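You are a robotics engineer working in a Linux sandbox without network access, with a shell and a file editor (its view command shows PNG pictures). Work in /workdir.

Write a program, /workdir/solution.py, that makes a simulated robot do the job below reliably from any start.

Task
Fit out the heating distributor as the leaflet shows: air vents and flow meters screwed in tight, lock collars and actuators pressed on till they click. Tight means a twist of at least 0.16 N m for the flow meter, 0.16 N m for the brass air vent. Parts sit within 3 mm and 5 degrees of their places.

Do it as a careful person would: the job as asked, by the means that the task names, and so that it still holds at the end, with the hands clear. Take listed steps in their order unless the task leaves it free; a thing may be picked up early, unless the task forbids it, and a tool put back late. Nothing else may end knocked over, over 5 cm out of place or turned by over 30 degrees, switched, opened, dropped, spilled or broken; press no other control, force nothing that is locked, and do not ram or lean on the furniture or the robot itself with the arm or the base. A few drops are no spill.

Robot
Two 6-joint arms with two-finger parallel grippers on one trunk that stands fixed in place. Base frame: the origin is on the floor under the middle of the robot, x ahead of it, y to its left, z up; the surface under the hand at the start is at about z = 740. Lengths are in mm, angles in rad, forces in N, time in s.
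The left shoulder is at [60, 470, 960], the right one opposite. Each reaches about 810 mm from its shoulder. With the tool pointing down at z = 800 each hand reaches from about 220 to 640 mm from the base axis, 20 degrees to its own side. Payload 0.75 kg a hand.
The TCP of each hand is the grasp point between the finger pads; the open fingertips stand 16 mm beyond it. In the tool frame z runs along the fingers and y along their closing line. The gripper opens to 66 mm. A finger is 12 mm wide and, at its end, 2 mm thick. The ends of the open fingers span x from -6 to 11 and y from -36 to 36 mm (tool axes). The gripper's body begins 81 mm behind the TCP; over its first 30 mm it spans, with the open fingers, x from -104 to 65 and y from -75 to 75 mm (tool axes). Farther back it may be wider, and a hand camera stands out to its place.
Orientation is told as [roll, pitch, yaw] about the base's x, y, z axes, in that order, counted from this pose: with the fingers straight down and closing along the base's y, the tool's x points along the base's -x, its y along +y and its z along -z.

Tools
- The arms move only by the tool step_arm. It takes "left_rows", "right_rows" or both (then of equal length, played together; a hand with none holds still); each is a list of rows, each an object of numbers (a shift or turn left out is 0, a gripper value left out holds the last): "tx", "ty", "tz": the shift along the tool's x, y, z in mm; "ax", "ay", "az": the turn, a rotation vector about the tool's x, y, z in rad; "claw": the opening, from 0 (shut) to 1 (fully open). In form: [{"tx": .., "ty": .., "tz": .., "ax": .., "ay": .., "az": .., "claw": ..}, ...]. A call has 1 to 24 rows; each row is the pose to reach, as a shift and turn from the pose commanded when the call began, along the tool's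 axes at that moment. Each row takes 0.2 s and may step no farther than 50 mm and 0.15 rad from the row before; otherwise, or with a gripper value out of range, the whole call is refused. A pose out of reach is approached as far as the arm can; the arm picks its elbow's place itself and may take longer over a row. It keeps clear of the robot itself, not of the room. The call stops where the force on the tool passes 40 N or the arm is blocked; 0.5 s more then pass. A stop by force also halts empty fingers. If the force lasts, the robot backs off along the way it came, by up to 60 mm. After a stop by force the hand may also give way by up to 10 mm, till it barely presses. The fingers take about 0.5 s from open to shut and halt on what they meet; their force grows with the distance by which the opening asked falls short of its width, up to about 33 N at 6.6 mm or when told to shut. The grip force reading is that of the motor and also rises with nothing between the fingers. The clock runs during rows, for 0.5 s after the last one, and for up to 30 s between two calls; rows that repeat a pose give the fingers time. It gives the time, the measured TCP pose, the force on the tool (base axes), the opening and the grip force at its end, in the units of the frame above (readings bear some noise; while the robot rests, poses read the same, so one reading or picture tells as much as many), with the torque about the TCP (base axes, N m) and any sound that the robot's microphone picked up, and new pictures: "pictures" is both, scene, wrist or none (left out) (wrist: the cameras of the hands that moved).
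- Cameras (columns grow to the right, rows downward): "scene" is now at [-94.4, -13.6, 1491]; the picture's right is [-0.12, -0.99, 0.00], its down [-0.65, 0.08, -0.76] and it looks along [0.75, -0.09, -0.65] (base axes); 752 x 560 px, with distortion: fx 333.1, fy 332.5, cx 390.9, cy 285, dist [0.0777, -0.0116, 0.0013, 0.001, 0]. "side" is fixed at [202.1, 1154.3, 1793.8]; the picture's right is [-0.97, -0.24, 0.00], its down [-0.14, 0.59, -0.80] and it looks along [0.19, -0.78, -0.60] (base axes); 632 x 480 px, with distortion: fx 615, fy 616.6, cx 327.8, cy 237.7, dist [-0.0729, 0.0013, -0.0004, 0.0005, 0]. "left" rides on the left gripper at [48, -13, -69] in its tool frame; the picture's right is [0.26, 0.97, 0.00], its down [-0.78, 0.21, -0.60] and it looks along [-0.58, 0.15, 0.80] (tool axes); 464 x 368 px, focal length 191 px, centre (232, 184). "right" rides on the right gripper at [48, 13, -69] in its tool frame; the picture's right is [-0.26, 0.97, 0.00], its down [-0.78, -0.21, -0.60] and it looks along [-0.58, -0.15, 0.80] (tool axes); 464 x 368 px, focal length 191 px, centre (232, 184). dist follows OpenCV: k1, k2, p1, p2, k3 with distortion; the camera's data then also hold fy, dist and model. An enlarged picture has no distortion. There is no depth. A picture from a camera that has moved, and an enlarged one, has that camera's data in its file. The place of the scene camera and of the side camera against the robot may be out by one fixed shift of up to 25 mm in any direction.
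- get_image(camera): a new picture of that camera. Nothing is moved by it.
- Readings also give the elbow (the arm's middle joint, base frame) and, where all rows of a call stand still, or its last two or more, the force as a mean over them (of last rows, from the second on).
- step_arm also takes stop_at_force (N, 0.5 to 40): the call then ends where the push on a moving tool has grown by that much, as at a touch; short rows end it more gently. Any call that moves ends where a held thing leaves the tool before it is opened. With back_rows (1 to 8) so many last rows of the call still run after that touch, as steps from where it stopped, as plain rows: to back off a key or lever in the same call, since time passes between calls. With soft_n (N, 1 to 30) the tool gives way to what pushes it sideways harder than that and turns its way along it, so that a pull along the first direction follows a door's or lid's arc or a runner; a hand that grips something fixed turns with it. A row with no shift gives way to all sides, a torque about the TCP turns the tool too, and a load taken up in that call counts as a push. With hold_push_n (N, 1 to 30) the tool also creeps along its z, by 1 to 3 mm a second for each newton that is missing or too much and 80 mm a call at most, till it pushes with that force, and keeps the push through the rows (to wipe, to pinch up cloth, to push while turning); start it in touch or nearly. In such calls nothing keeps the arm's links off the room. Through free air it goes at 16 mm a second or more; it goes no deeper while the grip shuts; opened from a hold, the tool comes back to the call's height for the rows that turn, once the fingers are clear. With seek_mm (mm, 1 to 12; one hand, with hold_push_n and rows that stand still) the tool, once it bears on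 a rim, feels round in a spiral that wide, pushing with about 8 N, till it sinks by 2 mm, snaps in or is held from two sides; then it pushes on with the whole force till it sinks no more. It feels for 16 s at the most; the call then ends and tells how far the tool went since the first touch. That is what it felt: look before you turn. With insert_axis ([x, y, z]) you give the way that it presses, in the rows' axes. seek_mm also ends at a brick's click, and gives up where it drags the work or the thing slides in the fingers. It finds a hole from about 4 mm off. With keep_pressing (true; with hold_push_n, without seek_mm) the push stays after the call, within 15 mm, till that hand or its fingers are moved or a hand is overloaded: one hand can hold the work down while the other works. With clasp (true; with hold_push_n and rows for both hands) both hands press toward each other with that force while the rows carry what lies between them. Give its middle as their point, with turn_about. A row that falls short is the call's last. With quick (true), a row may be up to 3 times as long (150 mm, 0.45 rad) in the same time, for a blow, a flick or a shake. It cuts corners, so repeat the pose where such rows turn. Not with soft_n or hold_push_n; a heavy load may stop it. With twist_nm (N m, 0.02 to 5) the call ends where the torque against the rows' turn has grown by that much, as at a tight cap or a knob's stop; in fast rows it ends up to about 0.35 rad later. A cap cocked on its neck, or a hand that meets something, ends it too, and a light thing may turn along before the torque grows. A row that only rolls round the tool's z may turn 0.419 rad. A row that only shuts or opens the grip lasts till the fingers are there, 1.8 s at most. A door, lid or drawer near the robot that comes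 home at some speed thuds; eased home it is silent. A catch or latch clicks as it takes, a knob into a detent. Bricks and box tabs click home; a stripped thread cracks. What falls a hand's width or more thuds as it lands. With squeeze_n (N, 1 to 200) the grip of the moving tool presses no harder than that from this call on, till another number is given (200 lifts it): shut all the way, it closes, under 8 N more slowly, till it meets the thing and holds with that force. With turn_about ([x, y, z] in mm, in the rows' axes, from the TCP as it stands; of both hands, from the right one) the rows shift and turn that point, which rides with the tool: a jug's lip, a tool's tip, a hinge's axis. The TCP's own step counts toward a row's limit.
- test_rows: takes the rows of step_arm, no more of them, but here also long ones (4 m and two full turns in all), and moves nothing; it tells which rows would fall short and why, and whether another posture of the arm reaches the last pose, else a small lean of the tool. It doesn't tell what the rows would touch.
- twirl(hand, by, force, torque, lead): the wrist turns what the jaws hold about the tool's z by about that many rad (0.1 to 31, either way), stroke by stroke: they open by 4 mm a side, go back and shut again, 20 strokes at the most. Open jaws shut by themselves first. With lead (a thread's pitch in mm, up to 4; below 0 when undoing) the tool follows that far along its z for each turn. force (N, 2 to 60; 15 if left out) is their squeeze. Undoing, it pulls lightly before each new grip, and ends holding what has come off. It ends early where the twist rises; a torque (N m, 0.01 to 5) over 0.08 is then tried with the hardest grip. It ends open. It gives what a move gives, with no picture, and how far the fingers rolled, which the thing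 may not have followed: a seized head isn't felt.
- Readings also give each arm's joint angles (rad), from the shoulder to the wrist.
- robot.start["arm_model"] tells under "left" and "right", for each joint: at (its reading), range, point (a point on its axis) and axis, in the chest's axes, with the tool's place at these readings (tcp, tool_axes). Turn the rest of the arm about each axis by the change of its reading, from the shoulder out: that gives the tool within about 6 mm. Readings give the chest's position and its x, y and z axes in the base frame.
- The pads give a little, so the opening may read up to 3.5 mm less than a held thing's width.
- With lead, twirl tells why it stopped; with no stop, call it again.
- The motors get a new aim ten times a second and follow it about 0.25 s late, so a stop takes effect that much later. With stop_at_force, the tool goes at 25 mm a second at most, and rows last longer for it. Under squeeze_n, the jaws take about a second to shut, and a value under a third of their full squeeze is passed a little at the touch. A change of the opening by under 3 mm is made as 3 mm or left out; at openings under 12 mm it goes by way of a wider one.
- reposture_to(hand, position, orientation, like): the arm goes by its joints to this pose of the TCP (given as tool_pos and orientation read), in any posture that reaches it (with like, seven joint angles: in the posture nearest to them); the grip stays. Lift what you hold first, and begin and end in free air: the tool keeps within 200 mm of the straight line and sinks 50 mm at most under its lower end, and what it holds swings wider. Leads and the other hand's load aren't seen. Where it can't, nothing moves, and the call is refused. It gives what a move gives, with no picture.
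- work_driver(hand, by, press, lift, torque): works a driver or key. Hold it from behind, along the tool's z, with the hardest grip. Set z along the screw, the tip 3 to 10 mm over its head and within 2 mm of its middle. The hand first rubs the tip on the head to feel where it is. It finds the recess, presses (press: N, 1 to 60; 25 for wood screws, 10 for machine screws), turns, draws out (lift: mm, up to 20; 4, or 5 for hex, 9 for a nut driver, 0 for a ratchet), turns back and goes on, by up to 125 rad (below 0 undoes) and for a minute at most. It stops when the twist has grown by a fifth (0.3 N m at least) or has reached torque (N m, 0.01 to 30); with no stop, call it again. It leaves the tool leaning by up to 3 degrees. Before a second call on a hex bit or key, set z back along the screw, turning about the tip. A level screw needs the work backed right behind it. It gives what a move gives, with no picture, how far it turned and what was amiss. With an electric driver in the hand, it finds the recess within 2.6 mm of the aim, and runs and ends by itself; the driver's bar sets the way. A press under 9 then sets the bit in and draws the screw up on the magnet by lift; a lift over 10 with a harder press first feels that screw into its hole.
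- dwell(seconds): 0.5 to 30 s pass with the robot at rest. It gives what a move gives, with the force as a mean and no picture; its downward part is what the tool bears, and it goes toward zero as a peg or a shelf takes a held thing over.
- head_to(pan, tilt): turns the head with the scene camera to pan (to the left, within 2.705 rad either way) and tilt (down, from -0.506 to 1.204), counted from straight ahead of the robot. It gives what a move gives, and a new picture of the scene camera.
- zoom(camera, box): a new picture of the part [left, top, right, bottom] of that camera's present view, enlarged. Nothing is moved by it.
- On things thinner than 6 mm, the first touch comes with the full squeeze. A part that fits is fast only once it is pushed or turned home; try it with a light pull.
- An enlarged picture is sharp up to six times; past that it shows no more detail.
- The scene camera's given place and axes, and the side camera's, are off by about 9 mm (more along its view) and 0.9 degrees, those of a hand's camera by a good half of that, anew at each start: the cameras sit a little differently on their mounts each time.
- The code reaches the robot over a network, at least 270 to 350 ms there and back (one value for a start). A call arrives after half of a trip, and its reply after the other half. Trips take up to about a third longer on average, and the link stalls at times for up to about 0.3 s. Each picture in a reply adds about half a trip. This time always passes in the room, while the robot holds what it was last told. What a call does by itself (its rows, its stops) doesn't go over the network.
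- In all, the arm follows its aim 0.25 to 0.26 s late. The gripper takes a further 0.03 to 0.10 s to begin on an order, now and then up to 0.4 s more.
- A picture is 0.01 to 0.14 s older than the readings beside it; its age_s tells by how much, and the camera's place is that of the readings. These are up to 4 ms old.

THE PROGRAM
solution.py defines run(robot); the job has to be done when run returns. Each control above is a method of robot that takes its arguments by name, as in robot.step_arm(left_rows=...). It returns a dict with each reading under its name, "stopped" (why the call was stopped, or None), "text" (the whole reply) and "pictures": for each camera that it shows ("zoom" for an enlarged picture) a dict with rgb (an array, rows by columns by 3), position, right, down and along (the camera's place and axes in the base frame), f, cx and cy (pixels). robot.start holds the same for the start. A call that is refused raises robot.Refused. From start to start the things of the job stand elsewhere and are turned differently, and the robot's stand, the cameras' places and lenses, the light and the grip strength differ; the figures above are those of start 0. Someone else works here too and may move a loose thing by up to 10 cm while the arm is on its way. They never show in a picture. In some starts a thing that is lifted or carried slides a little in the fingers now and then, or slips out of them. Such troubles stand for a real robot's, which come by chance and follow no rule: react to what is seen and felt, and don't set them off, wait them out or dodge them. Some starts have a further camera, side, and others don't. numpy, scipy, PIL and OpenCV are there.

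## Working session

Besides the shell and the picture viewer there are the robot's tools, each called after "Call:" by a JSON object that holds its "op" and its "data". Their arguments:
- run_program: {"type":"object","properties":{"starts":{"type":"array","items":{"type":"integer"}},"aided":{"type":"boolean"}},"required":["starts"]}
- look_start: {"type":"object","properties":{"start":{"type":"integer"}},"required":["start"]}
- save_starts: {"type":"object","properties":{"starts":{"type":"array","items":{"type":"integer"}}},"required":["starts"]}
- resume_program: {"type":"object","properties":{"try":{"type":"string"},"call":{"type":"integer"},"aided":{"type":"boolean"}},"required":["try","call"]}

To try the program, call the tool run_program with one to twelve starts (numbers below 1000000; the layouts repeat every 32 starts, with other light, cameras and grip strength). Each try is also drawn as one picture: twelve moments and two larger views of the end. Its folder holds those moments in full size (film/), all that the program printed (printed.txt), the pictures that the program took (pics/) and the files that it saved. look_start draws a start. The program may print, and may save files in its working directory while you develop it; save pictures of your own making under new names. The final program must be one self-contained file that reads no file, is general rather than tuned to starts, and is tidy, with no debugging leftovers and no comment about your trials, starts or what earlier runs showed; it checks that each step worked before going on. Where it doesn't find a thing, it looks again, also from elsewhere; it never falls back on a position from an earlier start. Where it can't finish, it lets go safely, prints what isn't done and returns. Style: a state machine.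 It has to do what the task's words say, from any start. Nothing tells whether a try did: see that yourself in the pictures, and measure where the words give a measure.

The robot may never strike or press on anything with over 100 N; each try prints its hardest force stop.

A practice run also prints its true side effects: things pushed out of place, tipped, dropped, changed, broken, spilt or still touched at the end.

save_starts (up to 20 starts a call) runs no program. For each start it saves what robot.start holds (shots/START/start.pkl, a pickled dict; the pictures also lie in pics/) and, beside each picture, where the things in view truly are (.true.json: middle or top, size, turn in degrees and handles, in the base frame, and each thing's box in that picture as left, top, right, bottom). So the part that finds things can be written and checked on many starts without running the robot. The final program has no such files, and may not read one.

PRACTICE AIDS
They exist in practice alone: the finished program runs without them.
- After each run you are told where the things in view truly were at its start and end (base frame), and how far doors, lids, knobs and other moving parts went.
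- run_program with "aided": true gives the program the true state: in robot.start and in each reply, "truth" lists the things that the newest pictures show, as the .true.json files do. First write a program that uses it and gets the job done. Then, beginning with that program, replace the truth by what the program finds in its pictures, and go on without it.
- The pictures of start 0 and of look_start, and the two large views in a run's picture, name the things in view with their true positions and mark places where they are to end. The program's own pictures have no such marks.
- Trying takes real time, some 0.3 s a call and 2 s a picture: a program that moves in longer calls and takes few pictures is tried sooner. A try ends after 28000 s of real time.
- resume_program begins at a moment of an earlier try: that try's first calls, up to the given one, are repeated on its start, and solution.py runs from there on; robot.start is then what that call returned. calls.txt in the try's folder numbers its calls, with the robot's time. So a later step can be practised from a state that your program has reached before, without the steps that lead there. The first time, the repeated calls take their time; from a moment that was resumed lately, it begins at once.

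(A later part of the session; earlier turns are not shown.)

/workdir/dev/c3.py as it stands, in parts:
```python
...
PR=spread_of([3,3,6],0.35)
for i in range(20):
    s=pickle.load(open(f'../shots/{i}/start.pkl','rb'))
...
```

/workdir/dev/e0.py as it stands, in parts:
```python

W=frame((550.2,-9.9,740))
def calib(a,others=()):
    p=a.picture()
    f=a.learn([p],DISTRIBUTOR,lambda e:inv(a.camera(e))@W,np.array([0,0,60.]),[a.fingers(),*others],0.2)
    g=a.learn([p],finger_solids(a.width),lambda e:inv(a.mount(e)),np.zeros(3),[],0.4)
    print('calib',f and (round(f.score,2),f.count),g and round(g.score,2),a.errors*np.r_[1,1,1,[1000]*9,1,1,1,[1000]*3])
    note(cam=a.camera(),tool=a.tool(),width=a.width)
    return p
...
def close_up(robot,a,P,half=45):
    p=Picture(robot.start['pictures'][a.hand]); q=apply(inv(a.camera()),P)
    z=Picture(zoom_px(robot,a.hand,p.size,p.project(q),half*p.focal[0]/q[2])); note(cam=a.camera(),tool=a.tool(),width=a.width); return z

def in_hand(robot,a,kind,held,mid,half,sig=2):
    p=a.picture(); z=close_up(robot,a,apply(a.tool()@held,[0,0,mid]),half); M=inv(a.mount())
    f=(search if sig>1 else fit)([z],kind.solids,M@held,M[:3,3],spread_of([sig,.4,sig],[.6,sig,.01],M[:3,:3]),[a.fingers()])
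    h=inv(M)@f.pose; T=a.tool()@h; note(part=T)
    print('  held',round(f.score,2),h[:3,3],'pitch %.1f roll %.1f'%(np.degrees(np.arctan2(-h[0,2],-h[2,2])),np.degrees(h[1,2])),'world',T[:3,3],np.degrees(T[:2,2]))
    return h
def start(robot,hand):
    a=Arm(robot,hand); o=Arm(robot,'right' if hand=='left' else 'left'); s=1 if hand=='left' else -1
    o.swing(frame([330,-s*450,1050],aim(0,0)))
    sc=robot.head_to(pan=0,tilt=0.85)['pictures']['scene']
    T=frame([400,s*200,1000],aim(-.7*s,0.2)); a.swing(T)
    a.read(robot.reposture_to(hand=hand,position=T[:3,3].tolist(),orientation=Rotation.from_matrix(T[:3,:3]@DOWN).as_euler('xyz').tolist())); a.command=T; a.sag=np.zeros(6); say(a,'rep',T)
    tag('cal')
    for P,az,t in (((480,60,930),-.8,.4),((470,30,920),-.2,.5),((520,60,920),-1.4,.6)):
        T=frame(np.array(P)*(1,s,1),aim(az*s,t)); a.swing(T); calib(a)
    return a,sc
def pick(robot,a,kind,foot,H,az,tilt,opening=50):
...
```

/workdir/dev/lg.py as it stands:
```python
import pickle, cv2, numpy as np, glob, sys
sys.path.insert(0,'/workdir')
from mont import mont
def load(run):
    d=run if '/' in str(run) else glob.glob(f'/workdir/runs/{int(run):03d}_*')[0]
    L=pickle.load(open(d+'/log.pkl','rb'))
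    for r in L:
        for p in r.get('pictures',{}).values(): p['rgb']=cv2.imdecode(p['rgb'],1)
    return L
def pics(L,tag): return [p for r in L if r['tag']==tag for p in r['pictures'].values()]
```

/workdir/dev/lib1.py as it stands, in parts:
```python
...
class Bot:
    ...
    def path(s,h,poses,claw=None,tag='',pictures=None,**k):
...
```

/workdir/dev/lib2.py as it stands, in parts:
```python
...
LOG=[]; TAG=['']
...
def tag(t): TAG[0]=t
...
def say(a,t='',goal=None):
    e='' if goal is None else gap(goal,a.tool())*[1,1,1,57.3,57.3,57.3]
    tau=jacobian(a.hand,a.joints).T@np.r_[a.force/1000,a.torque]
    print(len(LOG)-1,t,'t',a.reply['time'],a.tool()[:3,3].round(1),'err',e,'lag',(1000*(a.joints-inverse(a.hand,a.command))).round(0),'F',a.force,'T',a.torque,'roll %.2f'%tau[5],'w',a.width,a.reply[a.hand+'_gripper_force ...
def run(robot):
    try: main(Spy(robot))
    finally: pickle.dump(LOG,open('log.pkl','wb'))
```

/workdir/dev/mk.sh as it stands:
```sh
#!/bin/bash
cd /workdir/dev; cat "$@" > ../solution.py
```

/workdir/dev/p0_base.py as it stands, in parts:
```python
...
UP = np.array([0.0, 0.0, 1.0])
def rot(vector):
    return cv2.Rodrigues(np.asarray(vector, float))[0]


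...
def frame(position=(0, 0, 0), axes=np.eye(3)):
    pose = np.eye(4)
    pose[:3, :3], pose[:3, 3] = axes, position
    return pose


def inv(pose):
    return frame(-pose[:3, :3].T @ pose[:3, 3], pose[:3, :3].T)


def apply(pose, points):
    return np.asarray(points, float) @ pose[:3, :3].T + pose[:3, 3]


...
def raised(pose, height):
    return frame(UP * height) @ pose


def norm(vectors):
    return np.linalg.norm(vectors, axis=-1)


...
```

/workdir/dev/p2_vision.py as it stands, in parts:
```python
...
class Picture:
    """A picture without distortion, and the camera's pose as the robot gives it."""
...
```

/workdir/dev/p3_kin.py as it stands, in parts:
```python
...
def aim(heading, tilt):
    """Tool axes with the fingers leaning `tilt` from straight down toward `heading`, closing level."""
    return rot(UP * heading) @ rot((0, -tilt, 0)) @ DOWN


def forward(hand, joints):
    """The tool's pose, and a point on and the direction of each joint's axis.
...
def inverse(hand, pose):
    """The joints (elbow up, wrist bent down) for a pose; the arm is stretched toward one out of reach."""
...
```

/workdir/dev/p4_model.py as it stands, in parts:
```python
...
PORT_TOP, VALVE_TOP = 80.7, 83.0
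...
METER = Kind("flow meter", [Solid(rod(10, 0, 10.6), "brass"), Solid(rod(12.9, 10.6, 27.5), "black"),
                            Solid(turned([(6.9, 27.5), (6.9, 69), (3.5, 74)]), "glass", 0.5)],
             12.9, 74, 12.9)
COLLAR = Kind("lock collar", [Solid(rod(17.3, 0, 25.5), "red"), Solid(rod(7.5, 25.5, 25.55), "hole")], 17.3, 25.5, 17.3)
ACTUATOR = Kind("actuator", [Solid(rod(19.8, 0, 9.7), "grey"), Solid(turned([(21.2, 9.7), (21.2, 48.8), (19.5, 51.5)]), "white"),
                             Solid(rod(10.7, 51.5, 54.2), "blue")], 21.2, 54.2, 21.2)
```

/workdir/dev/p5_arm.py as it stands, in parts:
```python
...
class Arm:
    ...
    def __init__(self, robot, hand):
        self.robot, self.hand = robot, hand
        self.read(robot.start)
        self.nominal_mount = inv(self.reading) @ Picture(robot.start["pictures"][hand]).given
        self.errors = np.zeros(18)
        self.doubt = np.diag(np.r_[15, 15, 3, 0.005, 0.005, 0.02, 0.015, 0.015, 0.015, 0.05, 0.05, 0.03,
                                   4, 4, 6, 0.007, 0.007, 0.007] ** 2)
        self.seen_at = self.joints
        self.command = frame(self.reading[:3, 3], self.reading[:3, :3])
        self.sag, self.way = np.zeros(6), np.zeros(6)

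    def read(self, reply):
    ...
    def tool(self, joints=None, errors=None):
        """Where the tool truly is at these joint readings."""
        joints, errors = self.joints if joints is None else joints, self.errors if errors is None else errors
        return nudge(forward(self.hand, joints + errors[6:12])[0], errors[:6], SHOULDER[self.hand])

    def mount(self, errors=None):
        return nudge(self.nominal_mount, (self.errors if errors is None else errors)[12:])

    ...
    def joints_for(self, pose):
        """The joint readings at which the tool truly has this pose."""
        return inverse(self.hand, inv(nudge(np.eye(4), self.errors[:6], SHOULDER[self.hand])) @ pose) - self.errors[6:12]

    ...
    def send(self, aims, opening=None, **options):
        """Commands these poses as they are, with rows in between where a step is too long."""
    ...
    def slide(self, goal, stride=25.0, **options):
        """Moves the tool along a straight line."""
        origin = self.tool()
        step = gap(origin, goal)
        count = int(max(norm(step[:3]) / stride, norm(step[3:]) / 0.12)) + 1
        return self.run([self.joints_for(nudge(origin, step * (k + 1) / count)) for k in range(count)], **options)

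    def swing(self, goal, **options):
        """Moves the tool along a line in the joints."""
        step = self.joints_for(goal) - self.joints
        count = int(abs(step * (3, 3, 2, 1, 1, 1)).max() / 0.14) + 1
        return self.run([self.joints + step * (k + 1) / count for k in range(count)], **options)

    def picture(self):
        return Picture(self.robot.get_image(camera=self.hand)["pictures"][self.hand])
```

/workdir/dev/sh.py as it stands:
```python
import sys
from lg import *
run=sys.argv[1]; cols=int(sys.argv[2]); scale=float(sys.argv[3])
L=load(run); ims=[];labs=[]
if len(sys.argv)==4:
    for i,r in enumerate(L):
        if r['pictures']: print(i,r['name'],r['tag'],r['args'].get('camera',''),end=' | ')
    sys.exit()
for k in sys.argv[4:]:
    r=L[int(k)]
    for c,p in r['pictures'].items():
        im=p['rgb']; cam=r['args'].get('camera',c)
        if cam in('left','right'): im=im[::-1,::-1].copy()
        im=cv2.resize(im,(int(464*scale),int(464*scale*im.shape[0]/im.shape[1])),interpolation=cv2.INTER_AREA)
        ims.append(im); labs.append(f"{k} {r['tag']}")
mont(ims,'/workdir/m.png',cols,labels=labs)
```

View /workdir/m.png

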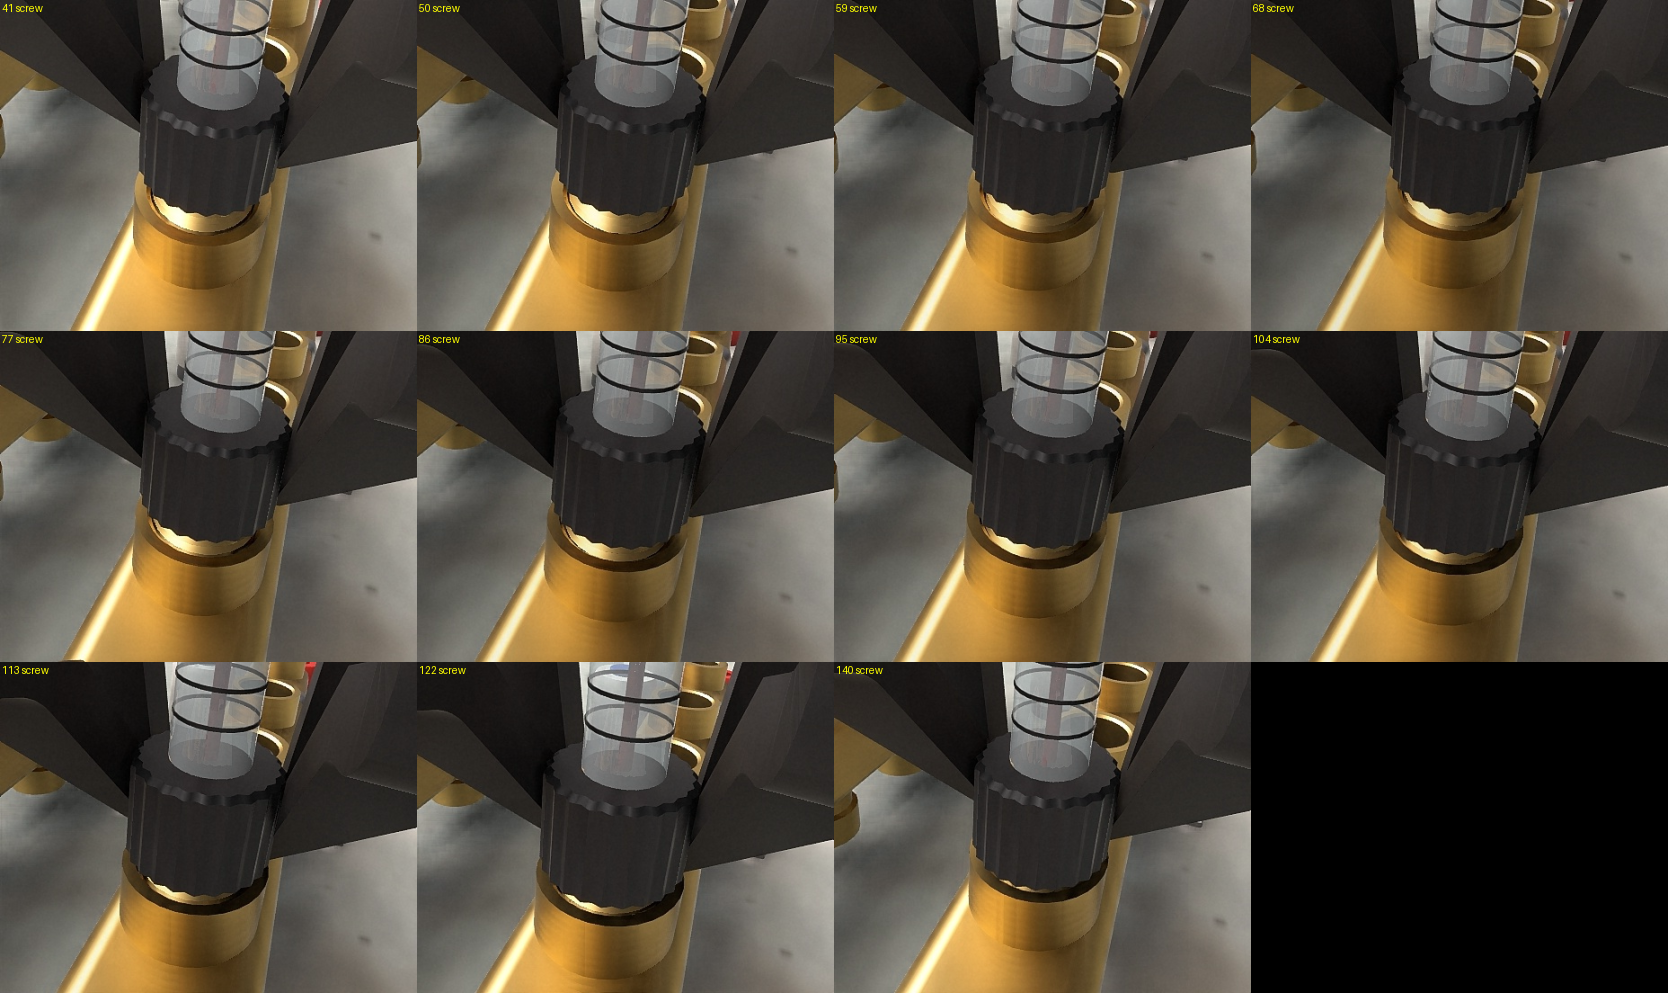

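```bash
cd /workdir/dev; cat >> e0.py <<'EOF'
def truth(name,near):
    T=[t for r in LOG[::-1] if r.get('truth') for t in r['truth'] if name in t.get('name',t.get('what',''))][:8]
    c=lambda t:np.array(t.get('middle',t.get('centre',t.get('center'))))
    T=[t for t in T if norm((c(t)-near)[:2])<20]
    return T and {k:v for k,v in T[0].items() if k not in('size','box','name','what','boxes','handles')}
EOF
python3 - <<'EOF'
import json
print(json.load(open('/workdir/shots/0/pics/000_scene.true.json')) if 0 else open(__import__('glob').glob('/workdir/shots/0/pics/*scene*.true.json')[0]).read()[:700])
EOF
```

```text
{"time_s": 0.0, "things": [{"name": "brass air vent", "centre": [624.0, 274.0, 787.0], "size": [33.0, 33.0, 72.0], "yaw": -83.0, "tilt": 0, "foot_top_z": [751.0, 823.0], "box": [246, 302, 262, 322]}, {"name": "brass air vent", "centre": [632.0, 204.0, 787.0], "size": [33.0, 33.0, 72.0], "yaw": -83.0, "tilt": 0, "foot_top_z": [751.0, 823.0], "box": [272, 298, 288, 317]}, {"name": "flow meter", "centre": [553.0, 291.0, 788.0], "size": [26.0, 26.0, 74.0], "yaw": -83.0, "tilt": 0, "foot_top_z": [751.0, 825.0], "box": [237, 321, 251, 342]}, {"name": "flow meter", "centre": [560.0, 231.0, 788.0], "size": [26.0, 26.0, 74.0], "yaw": -83.0, "tilt": 0, "foot_top_z": [751.0, 825.0], "box": [261, 317, 2
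```

```bash
cd /workdir/dev; python3 - <<'EOF'
s=open('e0.py').read()
s=s[:s.index('def truth')]+'''def truth(name,near):
    T=[t for r in LOG[::-1][:6] if r.get('truth') for t in r['truth'] if name in t['name'] and norm((np.array(t['centre'])-near)[:2])<20]
    return T and (T[0]['centre'][:2],T[0]['foot_top_z'][0],T[0]['yaw'],T[0]['tilt'])
'''
open('e0.py','w').write(s)
EOF
cat > e6.py <<'EOF'
def main(robot):
    a,sc=start(robot,'left')
    held=pick(robot,a,METER,np.array([553,291,751.]),27,-.6,.5)
    held=in_hand(robot,a,METER,held,30,60)
    port=apply(W,[-50,55,PORT_TOP]); tag('port')
    at=lambda h,az: frame(port+UP*h,rot(UP*az))@inv(held)
    A0,A1=-.77+.8,-.77-.8
    a.swing(at(50,A0))
    for d in (25,12,5):
        a.slide(at(d,A0))
        if d in (12,5): calib(a,[(METER.solids,inv(a.mount())@held)])
    held=in_hand(robot,a,METER,held,10,40,1)
    for d in (0,-3,-6):
        a.slide(at(d,A0)); say(a,'in',at(0,A0))
    a.picture(); print(truth('meter',port))
    tag('screw'); z=-3.5
    for k in range(13):
        sag=a.sag.copy()
        r=a.run([a.joints_for(at(z,az))+[0,.015*(k<2),0,0,0,0] for az in np.linspace(A0,A1,17)[1:]],twist_nm=0.2)
        a.sag=sag
        az=np.arctan2(*(a.tool()@held)[1::-1,0]); say(a,'turned %.0f'%np.degrees(A0-az))
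        a.picture(); print('   ',truth('meter',port))
        a.run([a.joints]*3,opening=40)
        held=inv(frame(UP*(23-z),aim(0,.5)))
        a.run([a.joints_for(at(z+2,x)) for x in np.linspace(az,A0,13)[1:]]); a.slide(at(z,A0))
        a.send([a.command]*3,opening=0); say(a,'shut',at(z,A0))
        z=-3.5; held=inv(a.tool())@frame(port+UP*z,rot(UP*A0))
    close_up(robot,a,port+UP*10,40)
    for x in np.linspace(A0,A0-.6,13)[1:]:
        a.run([a.joints_for(at(z,x))]); a.sag=sag.copy(); a.picture(); say(a,'step %.0f'%np.degrees(A0-x)); print('   ',truth('meter',port))
EOF
./mk.sh p0_base.py p1_solid.py p2_vision.py p3_kin.py p4_model.py p5_arm.py lib2.py e0.py e6.py; python3 -c "import sys; sys.path.insert(0,'..'); import solution"
```

```text
(no output)
```

Call:
{"op": "run_program", "data": {"starts": [0], "aided": true}}

```text
start 0: the program ran to its end; ended at 250 s after 138 calls; force stops 0; side effects: hm meter1 is still touched; picture: runs/009_start0/film.png
truly, at the start (base frame, mm): brass air vent middle [624.0, 274.0, 787.0], turned -83.0 degrees; brass air vent middle [632.0, 204.0, 787.0], turned -83.0 degrees; flow meter middle [553.0, 291.0, 788.0], turned -83.0 degrees; flow meter middle [560.0, 231.0, 788.0], turned -83.0 degrees; flow meter middle [567.0, 171.0, 788.0], turned -83.0 degrees; red lock collar middle [491.0, -183.0, 753.0], turned -96.0 degrees; red lock collar middle [489.0, -335.0, 753.0], turned -123.0 degrees; red lock collar middle [386.0, -388.0, 753.0], turned -74.0 degrees; white valve actuator middle [551.0, -188.0, 767.0], turned -98.0 degrees; white valve actuator middle [545.0, -253.0, 767.0], turned -82.0 degrees; white valve actuator middle [583.0, -370.0, 767.0], turned -69.0 degrees
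truly, at the end (base frame, mm): brass air vent middle [624.0, 273.0, 787.0], turned -83.0 degrees; brass air vent middle [632.0, 204.0, 787.0], turned -83.0 degrees; flow meter middle [500.0, 45.0, 849.0], turned 153.0 degrees; flow meter middle [561.0, 231.0, 788.0], turned -83.0 degrees; flow meter middle [568.0, 171.0, 788.0], turned -83.0 degrees; red lock collar middle [491.0, -183.0, 753.0], turned -96.0 degrees; red lock collar middle [489.0, -335.0, 753.0], turned -123.0 degrees; red lock collar middle [386.0, -388.0, 753.0], turned -74.0 degrees; white valve actuator middle [551.0, -188.0, 767.0], turned -98.0 degrees; white valve actuator middle [545.0, -253.0, 767.0], turned -82.0 degrees; white valve actuator middle [583.0, -370.0, 767.0], turned -69.0 degrees; drilled wooden block middle [594.0, 234.0, 751.0], turned -84.0 degrees; leaflet middle [816.0, -91.0, 873.0], turned -101.0 degrees
00.4  44.7 841.4] err  lag [ -3.   1.  23.   5. -11.  -9.] F [-13.1   9.3   2.1] T [ 0.06 -0.13  0.08] roll -0.00 w 24.5 33.2
    ([500.0, 45.0], 812.0, -174.0, 0)
113 shut t 230.5 [501.9  45.1 842.5] err [ 1.66  0.02 -1.18  0.38  0.06 -0.  ] lag [-1. 12.  2. -4.  5.  3.] F [-8.2 10.2 -0.1] T [-0.26 -0.24 -0.14] roll -0.00 w 24.5 32.9
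116 step 3 t 232.1 [502.2  45.  842.6] err  lag [-1. 56. -7. -1. 16. -9.] F [  7.8 -12.1  -1.9] T [ 0.21 -0.1   0.12] roll -0.00 w 24.5 32.9
    ([500.0, 45.0], 812.0, -176.0, 0)
118 step 6 t 233.7 [501.8  44.9 842.6] err  lag [-1. 59. -9. -3. 18. -6.] F [  9.2 -12.6  -3.7] T [0.16 0.2  0.11] roll -0.03 w 24.5 33.2
    ([500.0, 45.0], 812.0, -180.0, 0)
120 step 9 t 235.2 [501.8  44.8 842.6] err  lag [ -2.  58.  -8.  -1.  17. -10.] F [  9.1 -12.8  -3.2] T [0.16 0.13 0.13] roll -0.05 w 24.5 32.5
    ([500.0, 45.0], 812.0, 178.0, 0)
122 step 11 t 236.8 [501.8  44.7 842.6] err  lag [ -2.  59.  -8.   1.  18. -11.] F [  9.7 -12.7  -2.6] T [0.19 0.11 0.13] roll -0.03 w 24.5 33.2
    ([500.0, 45.0], 812.0, 175.0, 0)
124 step 14 t 238.3 [501.8  44.7 842.6] err  lag [ -2.  58.  -7.   1.  17. -12.] F [  8.9 -11.5  -3.1] T [0.14 0.14 0.1 ] roll -0.04 w 24.5 32.9
    ([500.0, 45.0], 812.0, 172.0, 0)
126 step 17 t 239.9 [501.5  44.8 842.6] err  lag [ -2.  58.  -8.   1.  19. -12.] F [  8.7 -11.4  -2.1] T [0.17 0.11 0.09] roll -0.02 w 24.5 32.8
    ([500.0, 45.0], 812.0, 170.0, 0)
128 step 20 t 241.6 [501.5  44.8 842.5] err  lag [ -3.  55.  -0.   7.  10. -16.] F [  9.4 -10.7  -2.3] T [0.15 0.3  0.12] roll -0.09 w 24.5 32.7
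    ([500.0, 45.0], 812.0, 166.0, 0)
130 step 23 t 243.2 [501.6  44.7 842.4] err  lag [ -2.  57.  -4.   3.  14. -11.] F [  6.8 -10.   -2.7] T [0.17 0.01 0.05] roll 0.03 w 24.5 32.7
    ([500.0, 45.0], 812.0, 164.0, 0)
132 step 26 t 244.7 [501.4  44.7 842.5] err  lag [ -4.  55.   0.  12.  11. -21.] F [  9.5 -11.   -4. ] T [0.15 0.29 0.08] roll -0.06 w 24.5 32.5
    ([500.0, 45.0], 812.0, 161.0, 0)
134 step 29 t 246.3 [501.5  44.6 842.4] err  lag [ -2.  57.  -4.   5.  14. -14.] F [ 8.4 -9.6 -2.6] T [0.15 0.03 0.06] roll 0.01 w 24.5 33.1
    ([500.0, 45.0], 812.0, 158.0, 0)
136 step 32 t 247.9 [501.6  44.5 842.4] err  lag [ -3.  56.  -2.   7.  12. -15.] F [ 7.6 -8.9 -2.7] T [0.23 0.33 0.06] roll -0.04 w 24.5 33.2
    ([500.0, 45.0], 812.0, 155.0, 0)
138 step 34 t 249.5 [501.5  44.5 842.3] err  lag [ -3.  56.  -1.  10.  11. -17.] F [ 8.3 -9.2 -1.8] T [0.23 0.36 0.06] roll -0.05 w 24.5 33.2
    ([500.0, 45.0], 812.0, 153.0, 0)
```

```bash
cd /workdir/dev; grep -v shut ../runs/009_start0/printed.txt | cut -c1-330 | sed 's/err  lag/lag/' | sed -n 14,58p
```

```text
34 in t 55.2 [501.9  45.3 845.6] err [-0.   -0.02 -3.21  0.05 -0.08 -0.39] lag [-4. -4. 18. -3. -0. 11.] F [-15.4  15.7   5.4] T [ 0.11 -0.13 -0.12] roll 0.16 w 24.5 33.0
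([500.0, 45.0], 818.0, -51.0, 0)
36 turned 92 t 60.5 [500.9  43.  844.7] lag [ -4. -10.   1.   6.   7.  -6.] F [-16.1  12.8  10.2] T [ 0.08 -0.51  0.07] roll 0.16 w 24.5 33.1
    ([500.0, 45.0], 818.0, -143.0, 0)
42 turned 92 t 74.3 [500.2  45.5 841.6] lag [ -3. -11.  21.   1. -10.  -1.] F [-13.1  10.2   6.6] T [ 0.15 -0.13  0.07] roll 0.01 w 24.5 33.7
    ([500.0, 45.0], 817.0, 125.0, 0)
48 turned 92 t 87.9 [500.4  44.8 842.1] lag [-3.  3. 16.  3. -5. -1.] F [-12.    7.9   1.5] T [ 0.1  -0.35  0.08] roll 0.11 w 24.5 32.7
    ([500.0, 45.0], 817.0, 32.0, 0)
54 turned 92 t 101.3 [500.1  45.5 840.7] lag [-3.  4. 21.  5. -7.  1.] F [-12.9   9.2   0.4] T [ 0.07 -0.34  0.12] roll 0.07 w 24.5 33.2
    ([500.0, 45.0], 816.0, -61.0, 0)
60 turned 92 t 115.0 [500.4  44.3 844.7] lag [-4.  2. 14.  8. -5. -6.] F [-12.4   8.8   1.5] T [-0.14 -0.28  0.06] roll 0.08 w 24.5 33.0
    ([500.0, 45.0], 816.0, -153.0, 0)
66 turned 91 t 128.9 [500.3  44.9 843. ] lag [-5. -0. 21.  7. -9. -8.] F [-12.7   8.6   1.6] T [-0.01 -0.2   0.06] roll 0.05 w 24.5 33.0
    ([500.0, 45.0], 816.0, 115.0, 0)
72 turned 92 t 143.0 [500.3  44.2 844. ] lag [-4.  3. 16.  1. -9. -4.] F [-11.9   6.5   0.6] T [ 0.   -0.24  0.09] roll 0.04 w 24.5 32.7
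    ([500.0, 45.0], 815.0, 19.0, 0)
78 turned 91 t 154.9 [500.2  45.6 842. ] lag [ -5.   4.  20.   8. -11. -13.] F [-13.3   8.2   1.3] T [-0.14 -0.12  0.09] roll -0.02 w 24.5 33.5
    ([500.0, 45.0], 815.0, -73.0, 0)
84 turned 92 t 168.9 [500.5  45.1 842.5] lag [-3.  3. 21.  3. -9. -3.] F [-14.3   9.6   1.3] T [ 0.11 -0.18  0.08] roll 0.02 w 24.5 33.1
    ([500.0, 45.0], 814.0, -165.0, 0)
90 turned 92 t 183.0 [500.3  44.9 844. ] lag [-3.  7. 10.  7.  2.  1.] F [-14.1   8.9   1.6] T [ 0.04 -0.35  0.1 ] roll 0.09 w 24.5 33.2
    ([500.0, 45.0], 814.0, 102.0, 0)
96 turned 91 t 195.0 [500.1  44.1 842.5] lag [ -4.   6.  22.   4. -12.  -5.] F [-11.3   7.   -0.9] T [ 0.08 -0.13  0.08] roll -0.00 w 24.5 33.2
    ([500.0, 45.0], 813.0, 11.0, 0)
102 turned 92 t 208.7 [500.2  44.7 841.6] lag [-3.  4. 19.  0. -9.  2.] F [-12.6   9.4   2.2] T [ 0.14 -0.21  0.13] roll -0.00 w 24.5 32.9
    ([500.0, 45.0], 813.0, -81.0, 0)
108 turned 91 t 222.3 [500.4  44.7 841.4] lag [ -3.   1.  23.   5. -11.  -9.] F [-13.1   9.3   2.1] T [ 0.06 -0.13  0.08] roll -0.00 w 24.5 33.2
    ([500.0, 45.0], 812.0, -174.0, 0)
116 step 3 t 232.1 [502.2  45.  842.6] lag [-1. 56. -7. -1. 16. -9.] F [  7.8 -12.1  -1.9] T [ 0.21 -0.1   0.12] roll -0.00 w 24.5 32.9
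    ([500.0, 45.0], 812.0, -176.0, 0)
118 step 6 t 233.7 [501.8  44.9 842.6] lag [-1. 59. -9. -3. 18. -6.] F [  9.2 -12.6  -3.7] T [0.16 0.2  0.11] roll -0.03 w 24.5 33.2
    ([500.0, 45.0], 812.0, -180.0, 0)
120 step 9 t 235.2 [501.8  44.8 842.6] lag [ -2.  58.  -8.  -1.  17. -10.] F [  9.1 -12.8  -3.2] T [0.16 0.13 0.13] roll -0.05 w 24.5 32.5
    ([500.0, 45.0], 812.0, 178.0, 0)
122 step 11 t 236.8 [501.8  44.7 842.6] lag [ -2.  59.  -8.   1.  18. -11.] F [  9.7 -12.7  -2.6] T [0.19 0.11 0.13] roll -0.03 w 24.5 33.2
    ([500.0, 45.0], 812.0, 175.0, 0)
124 step 14 t 238.3 [501.8  44.7 842.6] lag [ -2.  58.  -7.   1.  17. -12.] F [  8.9 -11.5  -3.1] T [0.14 0.14 0.1 ] roll -0.04 w 24.5 32.9
    ([500.0, 45.0], 812.0, 172.0, 0)
126 step 17 t 239.9 [501.5  44.8 842.6] lag [ -2.  58.  -8.   1.  19. -12.] F [  8.7 -11.4  -2.1] T [0.17 0.11 0.09] roll -0.02 w 24.5 32.8
    ([500.0, 45.0], 812.0, 170.0, 0)
128 step 20 t 241.6 [501.5  44.8 842.5] lag [ -3.  55.  -0.   7.  10. -16.] F [  9.4 -10.7  -2.3] T [0.15 0.3  0.12] roll -0.09 w 24.5 32.7
    ([500.0, 45.0], 812.0, 166.0, 0)
130 step 23 t 243.2 [501.6  44.7 842.4] lag [ -2.  57.  -4.   3.  14. -11.] F [  6.8 -10.   -2.7] T [0.17 0.01 0.05] roll 0.03 w 24.5 32.7
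    ([500.0, 45.0], 812.0, 164.0, 0)
132 step 26 t 244.7 [501.4  44.7 842.5] lag [ -4.  55.   0.  12.  11. -21.] F [  9.5 -11.   -4. ] T [0.15 0.29 0.08] roll -0.06 w 24.5 32.5
```

```bash
cd /workdir/dev; python3 - <<'EOF'
s=open('e6.py').read()
s=s.replace('range(13)','range(20)').replace("a.picture(); print('   ',truth('meter',port))\n        a.run([a.joints]*3","if k>11: a.picture(); print('   ',truth('meter',port))\n        stop=r['stopped']\n        a.run([a.joints]*3")
s=s.replace("say(a,'shut',at(z,A0))","pass").replace("    close_up(robot,a,port+UP*10,40)","        if stop: break\n    close_up(robot,a,port+UP*10,40)")
s=s.replace("np.linspace(A0,A0-.6,13)","np.linspace(A0,A0-.9,16)").replace("say(a,'turned","k>11 and say(a,'turned").replace("23-z","22.5-z")
open('e6.py','w').write(s+"    close_up(robot,a,port+UP*10,40)\n")
EOF
./mk.sh p0_base.py p1_solid.py p2_vision.py p3_kin.py p4_model.py p5_arm.py lib2.py e0.py e6.py; python3 -c "import sys; sys.path.insert(0,'..'); import solution"
```

```text
(no output)
```

Call:
{"op": "run_program", "data": {"starts": [0], "aided": true}}

```text
start 0: the program ran to its end; ended at 280 s after 151 calls; force stops 0; side effects: hm meter1 is still touched; picture: runs/010_start0/film.png
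truly, at the start (base frame, mm): brass air vent middle [624.0, 274.0, 787.0], turned -83.0 degrees; brass air vent middle [632.0, 204.0, 787.0], turned -83.0 degrees; flow meter middle [553.0, 291.0, 788.0], turned -83.0 degrees; flow meter middle [560.0, 231.0, 788.0], turned -83.0 degrees; flow meter middle [567.0, 171.0, 788.0], turned -83.0 degrees; red lock collar middle [491.0, -183.0, 753.0], turned -96.0 degrees; red lock collar middle [489.0, -335.0, 753.0], turned -123.0 degrees; red lock collar middle [386.0, -388.0, 753.0], turned -74.0 degrees; white valve actuator middle [551.0, -188.0, 767.0], turned -98.0 degrees; white valve actuator middle [545.0, -253.0, 767.0], turned -82.0 degrees; white valve actuator middle [583.0, -370.0, 767.0], turned -69.0 degrees
truly, at the end (base frame, mm): brass air vent middle [624.0, 273.0, 787.0], turned -84.0 degrees; brass air vent middle [632.0, 204.0, 787.0], turned -83.0 degrees; flow meter middle [500.0, 45.0, 848.0], turned -49.0 degrees; flow meter middle [561.0, 231.0, 788.0], turned -84.0 degrees; flow meter middle [568.0, 171.0, 788.0], turned -83.0 degrees; red lock collar middle [491.0, -183.0, 753.0], turned -96.0 degrees; red lock collar middle [489.0, -335.0, 753.0], turned -123.0 degrees; red lock collar middle [386.0, -388.0, 753.0], turned -74.0 degrees; white valve actuator middle [551.0, -188.0, 767.0], turned -98.0 degrees; white valve actuator middle [545.0, -253.0, 767.0], turned -82.0 degrees; white valve actuator middle [583.0, -370.0, 767.0], turned -69.0 degrees; drilled wooden block middle [595.0, 235.0, 751.0], turned -84.0 degrees; leaflet middle [816.0, -91.0, 873.0], turned -101.0 degrees
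 [ -5.  31. -13.   9.  14. -30.] F [  8.6 -12.1   0.4] T [0.34 0.13 0.38] roll -0.18 w 24.5 32.6
    ([500.0, 45.0], 811.0, -41.0, 0)
126 step 10 t 259.7 [502.6  45.  847.2] err  lag [ -3.  35. -22.  -2.  24. -22.] F [  8.9 -11.9  -1.6] T [0.35 0.09 0.38] roll -0.18 w 24.5 32.9
    ([500.0, 45.0], 811.0, -43.0, 0)
128 step 14 t 261.2 [502.6  44.9 847.2] err  lag [ -4.  34. -19.   3.  21. -28.] F [  8.6 -11.9  -1.4] T [0.39 0.08 0.38] roll -0.16 w 24.5 33.3
    ([500.0, 45.0], 811.0, -47.0, 0)
130 step 17 t 262.8 [502.7  44.8 847.2] err  lag [ -3.  30.  -9.   6.   8. -28.] F [  9.6 -12.4  -1.2] T [0.32 0.05 0.36] roll -0.17 w 24.5 33.2
    ([500.0, 45.0], 811.0, -49.0, 0)
132 step 21 t 264.3 [503.   44.6 847.1] err  lag [ -4.  32. -14.   8.  13. -41.] F [ 10.1 -11.9  -2.8] T [0.15 0.09 0.46] roll -0.35 w 24.5 32.7
    ([500.0, 45.0], 811.0, -49.0, 0)
134 step 24 t 265.9 [503.3  44.5 847. ] err  lag [ -3.  34. -18.   6.  17. -40.] F [ 10.  -12.9  -2.8] T [0.37 0.08 0.55] roll -0.33 w 24.5 33.3
    ([500.0, 45.0], 811.0, -49.0, 0)
136 step 28 t 267.6 [502.5  44.5 847. ] err  lag [ -3.  30. -10.   4.   9. -31.] F [  8.1 -11.9  -2.5] T [0.47 0.07 0.53] roll -0.27 w 24.5 33.5
    ([500.0, 45.0], 811.0, -49.0, 0)
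138 step 31 t 269.2 [502.7  44.3 847.2] err  lag [ -4.  29.  -8.  13.   5. -36.] F [  8.6 -10.2  -3. ] T [0.27 0.   0.35] roll -0.19 w 24.5 32.6
    ([500.0, 45.0], 811.0, -49.0, 0)
140 step 34 t 270.7 [503.4  43.8 847.4] err  lag [ -2.  30. -10.   6.   3. -26.] F [ 12.2 -14.   -2.6] T [0.25 0.03 0.3 ] roll -0.16 w 24.5 32.9
    ([500.0, 45.0], 811.0, -49.0, 0)
142 step 38 t 272.3 [503.3  43.7 847.3] err  lag [ -3.  31. -11.   9.   4. -32.] F [ 11.8 -12.7  -1.8] T [0.2  0.08 0.31] roll -0.21 w 24.5 33.5
    ([500.0, 45.0], 811.0, -49.0, 0)
144 step 41 t 274.0 [502.9  43.8 847.4] err  lag [ -3.  32. -15.   7.  12. -34.] F [ 11.1 -11.6  -2.9] T [0.29 0.04 0.32] roll -0.18 w 24.5 33.0
    ([500.0, 45.0], 811.0, -49.0, 0)
146 step 45 t 275.5 [502.7  43.8 847.1] err  lag [ -4.  30.  -9.  10.   4. -39.] F [ 11.2 -11.6  -2.5] T [0.29 0.09 0.46] roll -0.32 w 24.5 32.6
    ([500.0, 45.0], 811.0, -49.0, 0)
148 step 48 t 277.1 [502.1  44.1 847.1] err  lag [ -4.  29.   1.  11.  -0. -40.] F [ 2.4 -3.  -6.7] T [ 0.06 -0.28  0.45] roll -0.26 w 24.5 32.9
    ([500.0, 45.0], 811.0, -49.0, 0)
150 step 52 t 278.7 [501.6  44.4 846.9] err  lag [ -4. -13.   1.   8.   3. -40.] F [-9.7  6.6  0.9] T [-0.06 -0.23  0.39] roll -0.27 w 24.5 33.0
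    ([500.0, 45.0], 811.0, -49.0, 0)
```

```bash
cd /workdir/dev; grep -v shut ../runs/010_start0/printed.txt | cut -c1-330 | sed 's/err  lag/lag/' | sed -n 15,32p; python3 sh.py 10 2 1.2 119 151
```

```text
([500.0, 45.0], 818.0, -49.0, 0)
96 turned 92 t 209.9 [500.4  45.6 840.8] lag [ -3.  -2.  32.   3. -17.  -3.] F [-12.3   8.9   0.4] T [ 0.14 -0.13  0.1 ] roll -0.02 w 24.5 32.8
    ([500.0, 45.0], 812.0, -172.0, 0)
102 turned 92 t 221.9 [500.6  45.1 841.4] lag [-3.  5. 16.  9. -4. -5.] F [-14.5   9.8   1.9] T [ 0.05 -0.39  0.13] roll 0.08 w 24.5 33.0
    ([500.0, 45.0], 812.0, 95.0, 0)
108 turned 92 t 235.1 [500.5  45.7 842.2] lag [-3.  0. 20.  4. -7. -2.] F [-14.8   9.6   2.3] T [-0.11 -0.35  0.1 ] roll 0.08 w 24.5 32.6
    ([500.0, 45.0], 811.0, 4.0, 0)
   >> 114 stopped in row 8 (left hand): the torque grew by the amount asked; the commanded pose is now the measured one
114 turned 39 t 247.1 [500.5  45.1 841.5] lag [0. 0. 0. 0. 0. 0.] F [-1.2  3.8 -3.6] T [-0.42 -0.09 -0.25] roll 0.08 w 24.5 32.7
    ([500.0, 45.0], 811.0, -35.0, 0)
122 step 3 t 256.6 [502.4  45.  847.3] lag [ -4.  31. -14.   4.  14. -21.] F [  9.1 -13.1  -1. ] T [0.31 0.06 0.33] roll -0.14 w 24.5 33.1
    ([500.0, 45.0], 811.0, -38.0, 0)
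124 step 7 t 258.1 [502.4  45.  847.3] lag [ -5.  31. -13.   9.  14. -30.] F [  8.6 -12.1   0.4] T [0.34 0.13 0.38] roll -0.18 w 24.5 32.6
    ([500.0, 45.0], 811.0, -41.0, 0)
126 step 10 t 259.7 [502.6  45.  847.2] lag [ -3.  35. -22.  -2.  24. -22.] F [  8.9 -11.9  -1.6] T [0.35 0.09 0.38] roll -0.18 w 24.5 32.9
    ([500.0, 45.0], 811.0, -43.0, 0)
128 step 14 t 261.2 [502.6  44.9 847.2] lag [ -4.  34. -19.   3.  21. -28.] F [  8.6 -11.9  -1.4] T [0.39 0.08 0.38] roll -0.16 w 24.5 33.3
    ([500.0, 45.0], 811.0, -47.0, 0)
```

View /workdir/m.png

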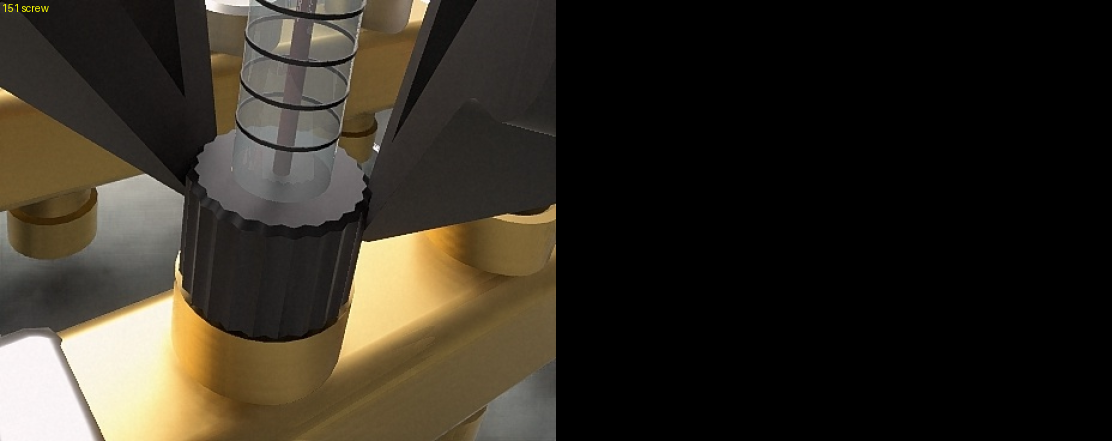

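```bash
cd /workdir/dev; python3 - <<'EOF'
s=open('p5_arm.py').read()
s=s.replace('Picture(robot.start["pictures"][hand]).given','self.picture().given').replace('self.read(robot.start)','self.read(robot.dwell(seconds=0.5))')
open('p5_arm.py','w').write(s)
s=open('e0.py').read()
s=s.replace("p=Picture(robot.start['pictures'][a.hand]); q=","p=BLANK; q=").replace("W=frame((550.2","BLANK=Picture(dict(f=190.7,cx=232,cy=184,rgb=np.zeros((368,464,3)),right=[1,0,0],down=[0,1,0],along=[0,0,1],position=[0,0,0]))\nW=frame((550.2")
s=s.replace("def start(robot,hand):","def start(robot,hand,lift=False):").replace("    o.swing(frame([330","    if lift: o.send([o.command]*3,opening=66); o.slide(raised(o.tool(),120))\n    o.swing(frame([330")
s=s.replace("((480,60,930),-.8,.4),((470,30,920),-.2,.5),((520,60,920),-1.4,.6)","((480,60,940),-.8,.4),((470,30,930),-.2,.5),((520,60,940),-1.4,.6)")
open('e0.py','w').write(s)
EOF
cat > e7.py <<'EOF'
def press(robot,a,name,P,n=10):
    q=a.joints.copy(); c=inverse(a.hand,a.command)
    for k in range(1,n):
        r=a.send([forward(a.hand,c+[0,.02*k,0,0,0,0])[0]]); a.picture(); say(a,'press'); print('    dq',((a.joints-q)*1000).round(0),truth(name,P))
        if r['stopped']: break
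    a.send([forward(a.hand,c)[0]])
def main(robot):
    a,sc=start(robot,'right',True)
    held=pick(robot,a,COLLAR,np.array([489,-335,740.]),22,1.1,.6,60)
    held=in_hand(robot,a,COLLAR,held,12,45)
    port=apply(W,[-50,55,PORT_TOP]); tag('port'); A0=.86
    at=lambda h,az: frame(port+UP*h,rot(UP*az))@inv(held)
    a.swing(raised(a.tool(),60)); a.swing(at(100,A0))
    for d in (80,70,66):
        a.slide(at(d,A0)); say(a,'down',at(d,A0))
        calib(a,[(COLLAR.solids,inv(a.mount())@held)])
    held=in_hand(robot,a,COLLAR,held,0,50,1)
    for d in (58,45,35,25,17,10,5,0):
        a.slide(at(d,A0)); a.picture(); say(a,'in %d'%d,at(d,A0)); print('   ',truth('collar',port))
    held=in_hand(robot,a,COLLAR,held,10,40,2)
    press(robot,a,'collar',port,8)
    held=in_hand(robot,a,COLLAR,held,10,40,2)
    a.send([a.command]*3,opening=60); a.slide(raised(a.tool(),110))
    held=pick(robot,a,ACTUATOR,np.array([583,-370,740.]),45,.9,.6,66)
    held=in_hand(robot,a,ACTUATOR,held,22,65)
    port=apply(W,[50,-55,VALVE_TOP]); tag('valve'); A0=.8
    a.swing(raised(a.tool(),60)); a.swing(at(70,A0))
    for d in (25,12,5):
        a.slide(at(d,A0)); say(a,'down',at(d,A0))
        calib(a,[(ACTUATOR.solids,inv(a.mount())@held)])
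    held=in_hand(robot,a,ACTUATOR,held,15,60,1)
    for d in (0,-4,-8,-12):
        a.slide(at(d,A0)); a.picture(); say(a,'in %d'%d,at(d,A0)); print('   ',truth('actuator',port))
    press(robot,a,'actuator',port,8)
    held=in_hand(robot,a,ACTUATOR,held,15,60,2)
    a.send([a.command]*3,opening=66); a.slide(raised(a.tool(),80))
EOF
./mk.sh p0_base.py p1_solid.py p2_vision.py p3_kin.py p4_model.py p5_arm.py lib2.py e0.py e7.py; python3 -c "
import sys; sys.path.insert(0,'..'); from solution import *
for P,az,t in (((489,-335,762),1.1,.6),((459,-370,910),1.1,.6),((583,-370,785),.9,.6),((500,45,945),.86,.6),((600,-65,940),.8,.6)): print(inverse('right',frame(P,aim(az,t))))"; tail -2 ../runs/010_start0/calls.txt
```

```text
[ 0.09 -0.79  1.78  1.17  0.55 -2.03]
[-0.   -1.23  1.84  0.76  0.82 -1.6 ]
[ 0.03 -0.69  1.45  0.89  0.59 -1.58]
[ 0.86 -0.53  0.54 -0.    0.96  0.01]
[ 0.61 -0.53  0.56  0.13  0.95 -0.23]
150 279.0 s get_image
151 279.6 s zoom
```

Call:
{"op": "resume_program", "data": {"try": "010_start0", "call": 150, "aided": true}}

```text
start 0: the program ran to its end; ended at 420 s after 118 calls; force stops 1, the hardest at 40 N; side effects: none; picture: runs/011_start0/film.png
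truly, at the start (base frame, mm): brass air vent middle [624.0, 274.0, 787.0], turned -83.0 degrees; brass air vent middle [632.0, 204.0, 787.0], turned -83.0 degrees; flow meter middle [553.0, 291.0, 788.0], turned -83.0 degrees; flow meter middle [560.0, 231.0, 788.0], turned -83.0 degrees; flow meter middle [567.0, 171.0, 788.0], turned -83.0 degrees; red lock collar middle [491.0, -183.0, 753.0], turned -96.0 degrees; red lock collar middle [489.0, -335.0, 753.0], turned -123.0 degrees; red lock collar middle [386.0, -388.0, 753.0], turned -74.0 degrees; white valve actuator middle [551.0, -188.0, 767.0], turned -98.0 degrees; white valve actuator middle [545.0, -253.0, 767.0], turned -82.0 degrees; white valve actuator middle [583.0, -370.0, 767.0], turned -69.0 degrees
truly, at the end (base frame, mm): brass air vent middle [624.0, 273.0, 787.0], turned -84.0 degrees; brass air vent middle [632.0, 204.0, 787.0], turned -83.0 degrees; flow meter middle [500.0, 45.0, 848.0], turned -49.0 degrees; flow meter middle [561.0, 231.0, 788.0], turned -84.0 degrees; flow meter middle [568.0, 171.0, 788.0], turned -83.0 degrees; red lock collar middle [491.0, -183.0, 753.0], turned -96.0 degrees; red lock collar middle [500.0, 45.0, 830.0], turned -145.0 degrees; red lock collar middle [386.0, -388.0, 753.0], turned -74.0 degrees; white valve actuator middle [551.0, -188.0, 767.0], turned -98.0 degrees; white valve actuator middle [545.0, -253.0, 767.0], turned -82.0 degrees; white valve actuator middle [600.0, -65.0, 838.0], turned -74.0 degrees; leaflet middle [816.0, -91.0, 873.0], turned -101.0 degrees; drilled wooden block middle [595.0, 235.0, 751.0], turned -84.0 degrees
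.17  -5.17  -4.09   6.01 -11.21  26.66 -13.81 -21.74  -1.42  -0.     6.2    5.24   6.99   7.06]
94 down t 399.1 [601.1 -63.  873.5] err [-0.61  0.55 -1.1   0.    0.09 -0.05] lag [-3.  7.  7. -3.  5.  5.] F [3.  1.5 2.4] T [-0.15  0.26  0.06] roll -0.01 w 41.8 33.5
calib (np.float64(0.29), 533) 0.56 [ -5.58  -1.96  -3.09   2.86   0.35  -5.56  -3.59   6.53 -13.07  26.45 -13.99 -22.49  -1.4    0.01   6.13   5.16   7.07   7.14]
  held 0.43 [27.75 -0.11 37.54] pitch 33.9 roll 0.4 world [599.39 -63.97 827.29] [ 0.04 -0.02]
99 in 0 t 401.9 [602.3 -64.4 869.6] err [ 0.46 -0.91 -0.03 -0.13  0.04  0.03] lag [ 1.  8.  4. -4.  9.  2.] F [-1.1 -0.4  2.3] T [-0.19  0.19  0.03] roll -0.02 w 41.8 32.9
    ([601.0, -66.0], 823.0, -74.0, 1)
101 in -4 t 403.4 [601.8 -62.7 866.4] err [-0.01  0.77  0.77  0.03 -0.11 -0.11] lag [-2.  8.  3. -7.  7.  8.] F [1.9 1.4 3.4] T [-0.09  0.26  0.03] roll 0.04 w 41.8 32.7
    ([600.0, -64.0], 821.0, -74.0, 1)
103 in -8 t 405.0 [601.9 -63.6 861.4] err [ 0.04 -0.14 -0.24 -0.06 -0.04  0.05] lag [ 3.  8.  4. -6.  7.  5.] F [2.3 1.6 3.1] T [-0.25  0.16  0.01] roll -0.04 w 41.8 33.0
    ([600.0, -65.0], 816.0, -74.0, 1)
105 in -12 t 406.6 [602.2 -63.5 857.6] err [ 0.36  0.05 -0.05  0.01  0.03 -0.07] lag [ 3. 10.  0. -7.  9.  7.] F [1.3 1.8 2.7] T [-0.18  0.21  0.02] roll -0.00 w 41.8 32.6
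    ([601.0, -65.0], 812.0, -74.0, 1)
107 press t 408.1 [602.4 -63.6 856.2] err  lag [  0. -11.   9.   6.  -1.  -6.] F [-0.3  0.4 13.3] T [-0.39  0.37  0.06] roll -0.05 w 41.8 32.7
    dq [ -3.  -1.   9.  13. -10. -13.] ([601.0, -65.0], 811.0, -74.0, 1)
109 press t 409.7 [602.6 -63.3 856. ] err  lag [  0. -27.   1.   4.   5.  -5.] F [-11.9  -7.6  15.9] T [-0.26  0.3   0.02] roll 0.00 w 41.8 33.3
    dq [ -2.   3.   1.  11.  -5. -12.] ([601.0, -64.0], 811.0, -74.0, 1)
111 press t 411.3 [603.1 -62.8 855.3] err  lag [  0. -43.  -3.   7.   3.  -5.] F [-18.2 -12.8  20.1] T [-0.24  0.15 -0.02] roll -0.01 w 41.8 33.4
    dq [ -3.   6.  -3.  13.  -6. -12.] ([601.0, -64.0], 810.0, -74.0, 2)
   >> 112 heard: snap | stopped in row 1 (right hand): the force on the tool passed its limit at 40 N (the readings are from after the stop); the commanded pose is now the measured one
113 press t 413.2 [602.2 -62.9 854.7] err  lag [0. 0. 0. 0. 0. 0.] F [-11.1  -8.5   2. ] T [ 0.14 -0.39 -0.11] roll -0.01 w 41.8 32.8
    dq [ -2.   8.  -7.  11.   3. -13.] ([600.0, -65.0], 810.0, -74.0, 0)
  held 0.43 [27.59 -0.18 37.13] pitch 33.3 roll 0.6 world [600.17 -64.36 808.51] [-0.38 -0.41]
```

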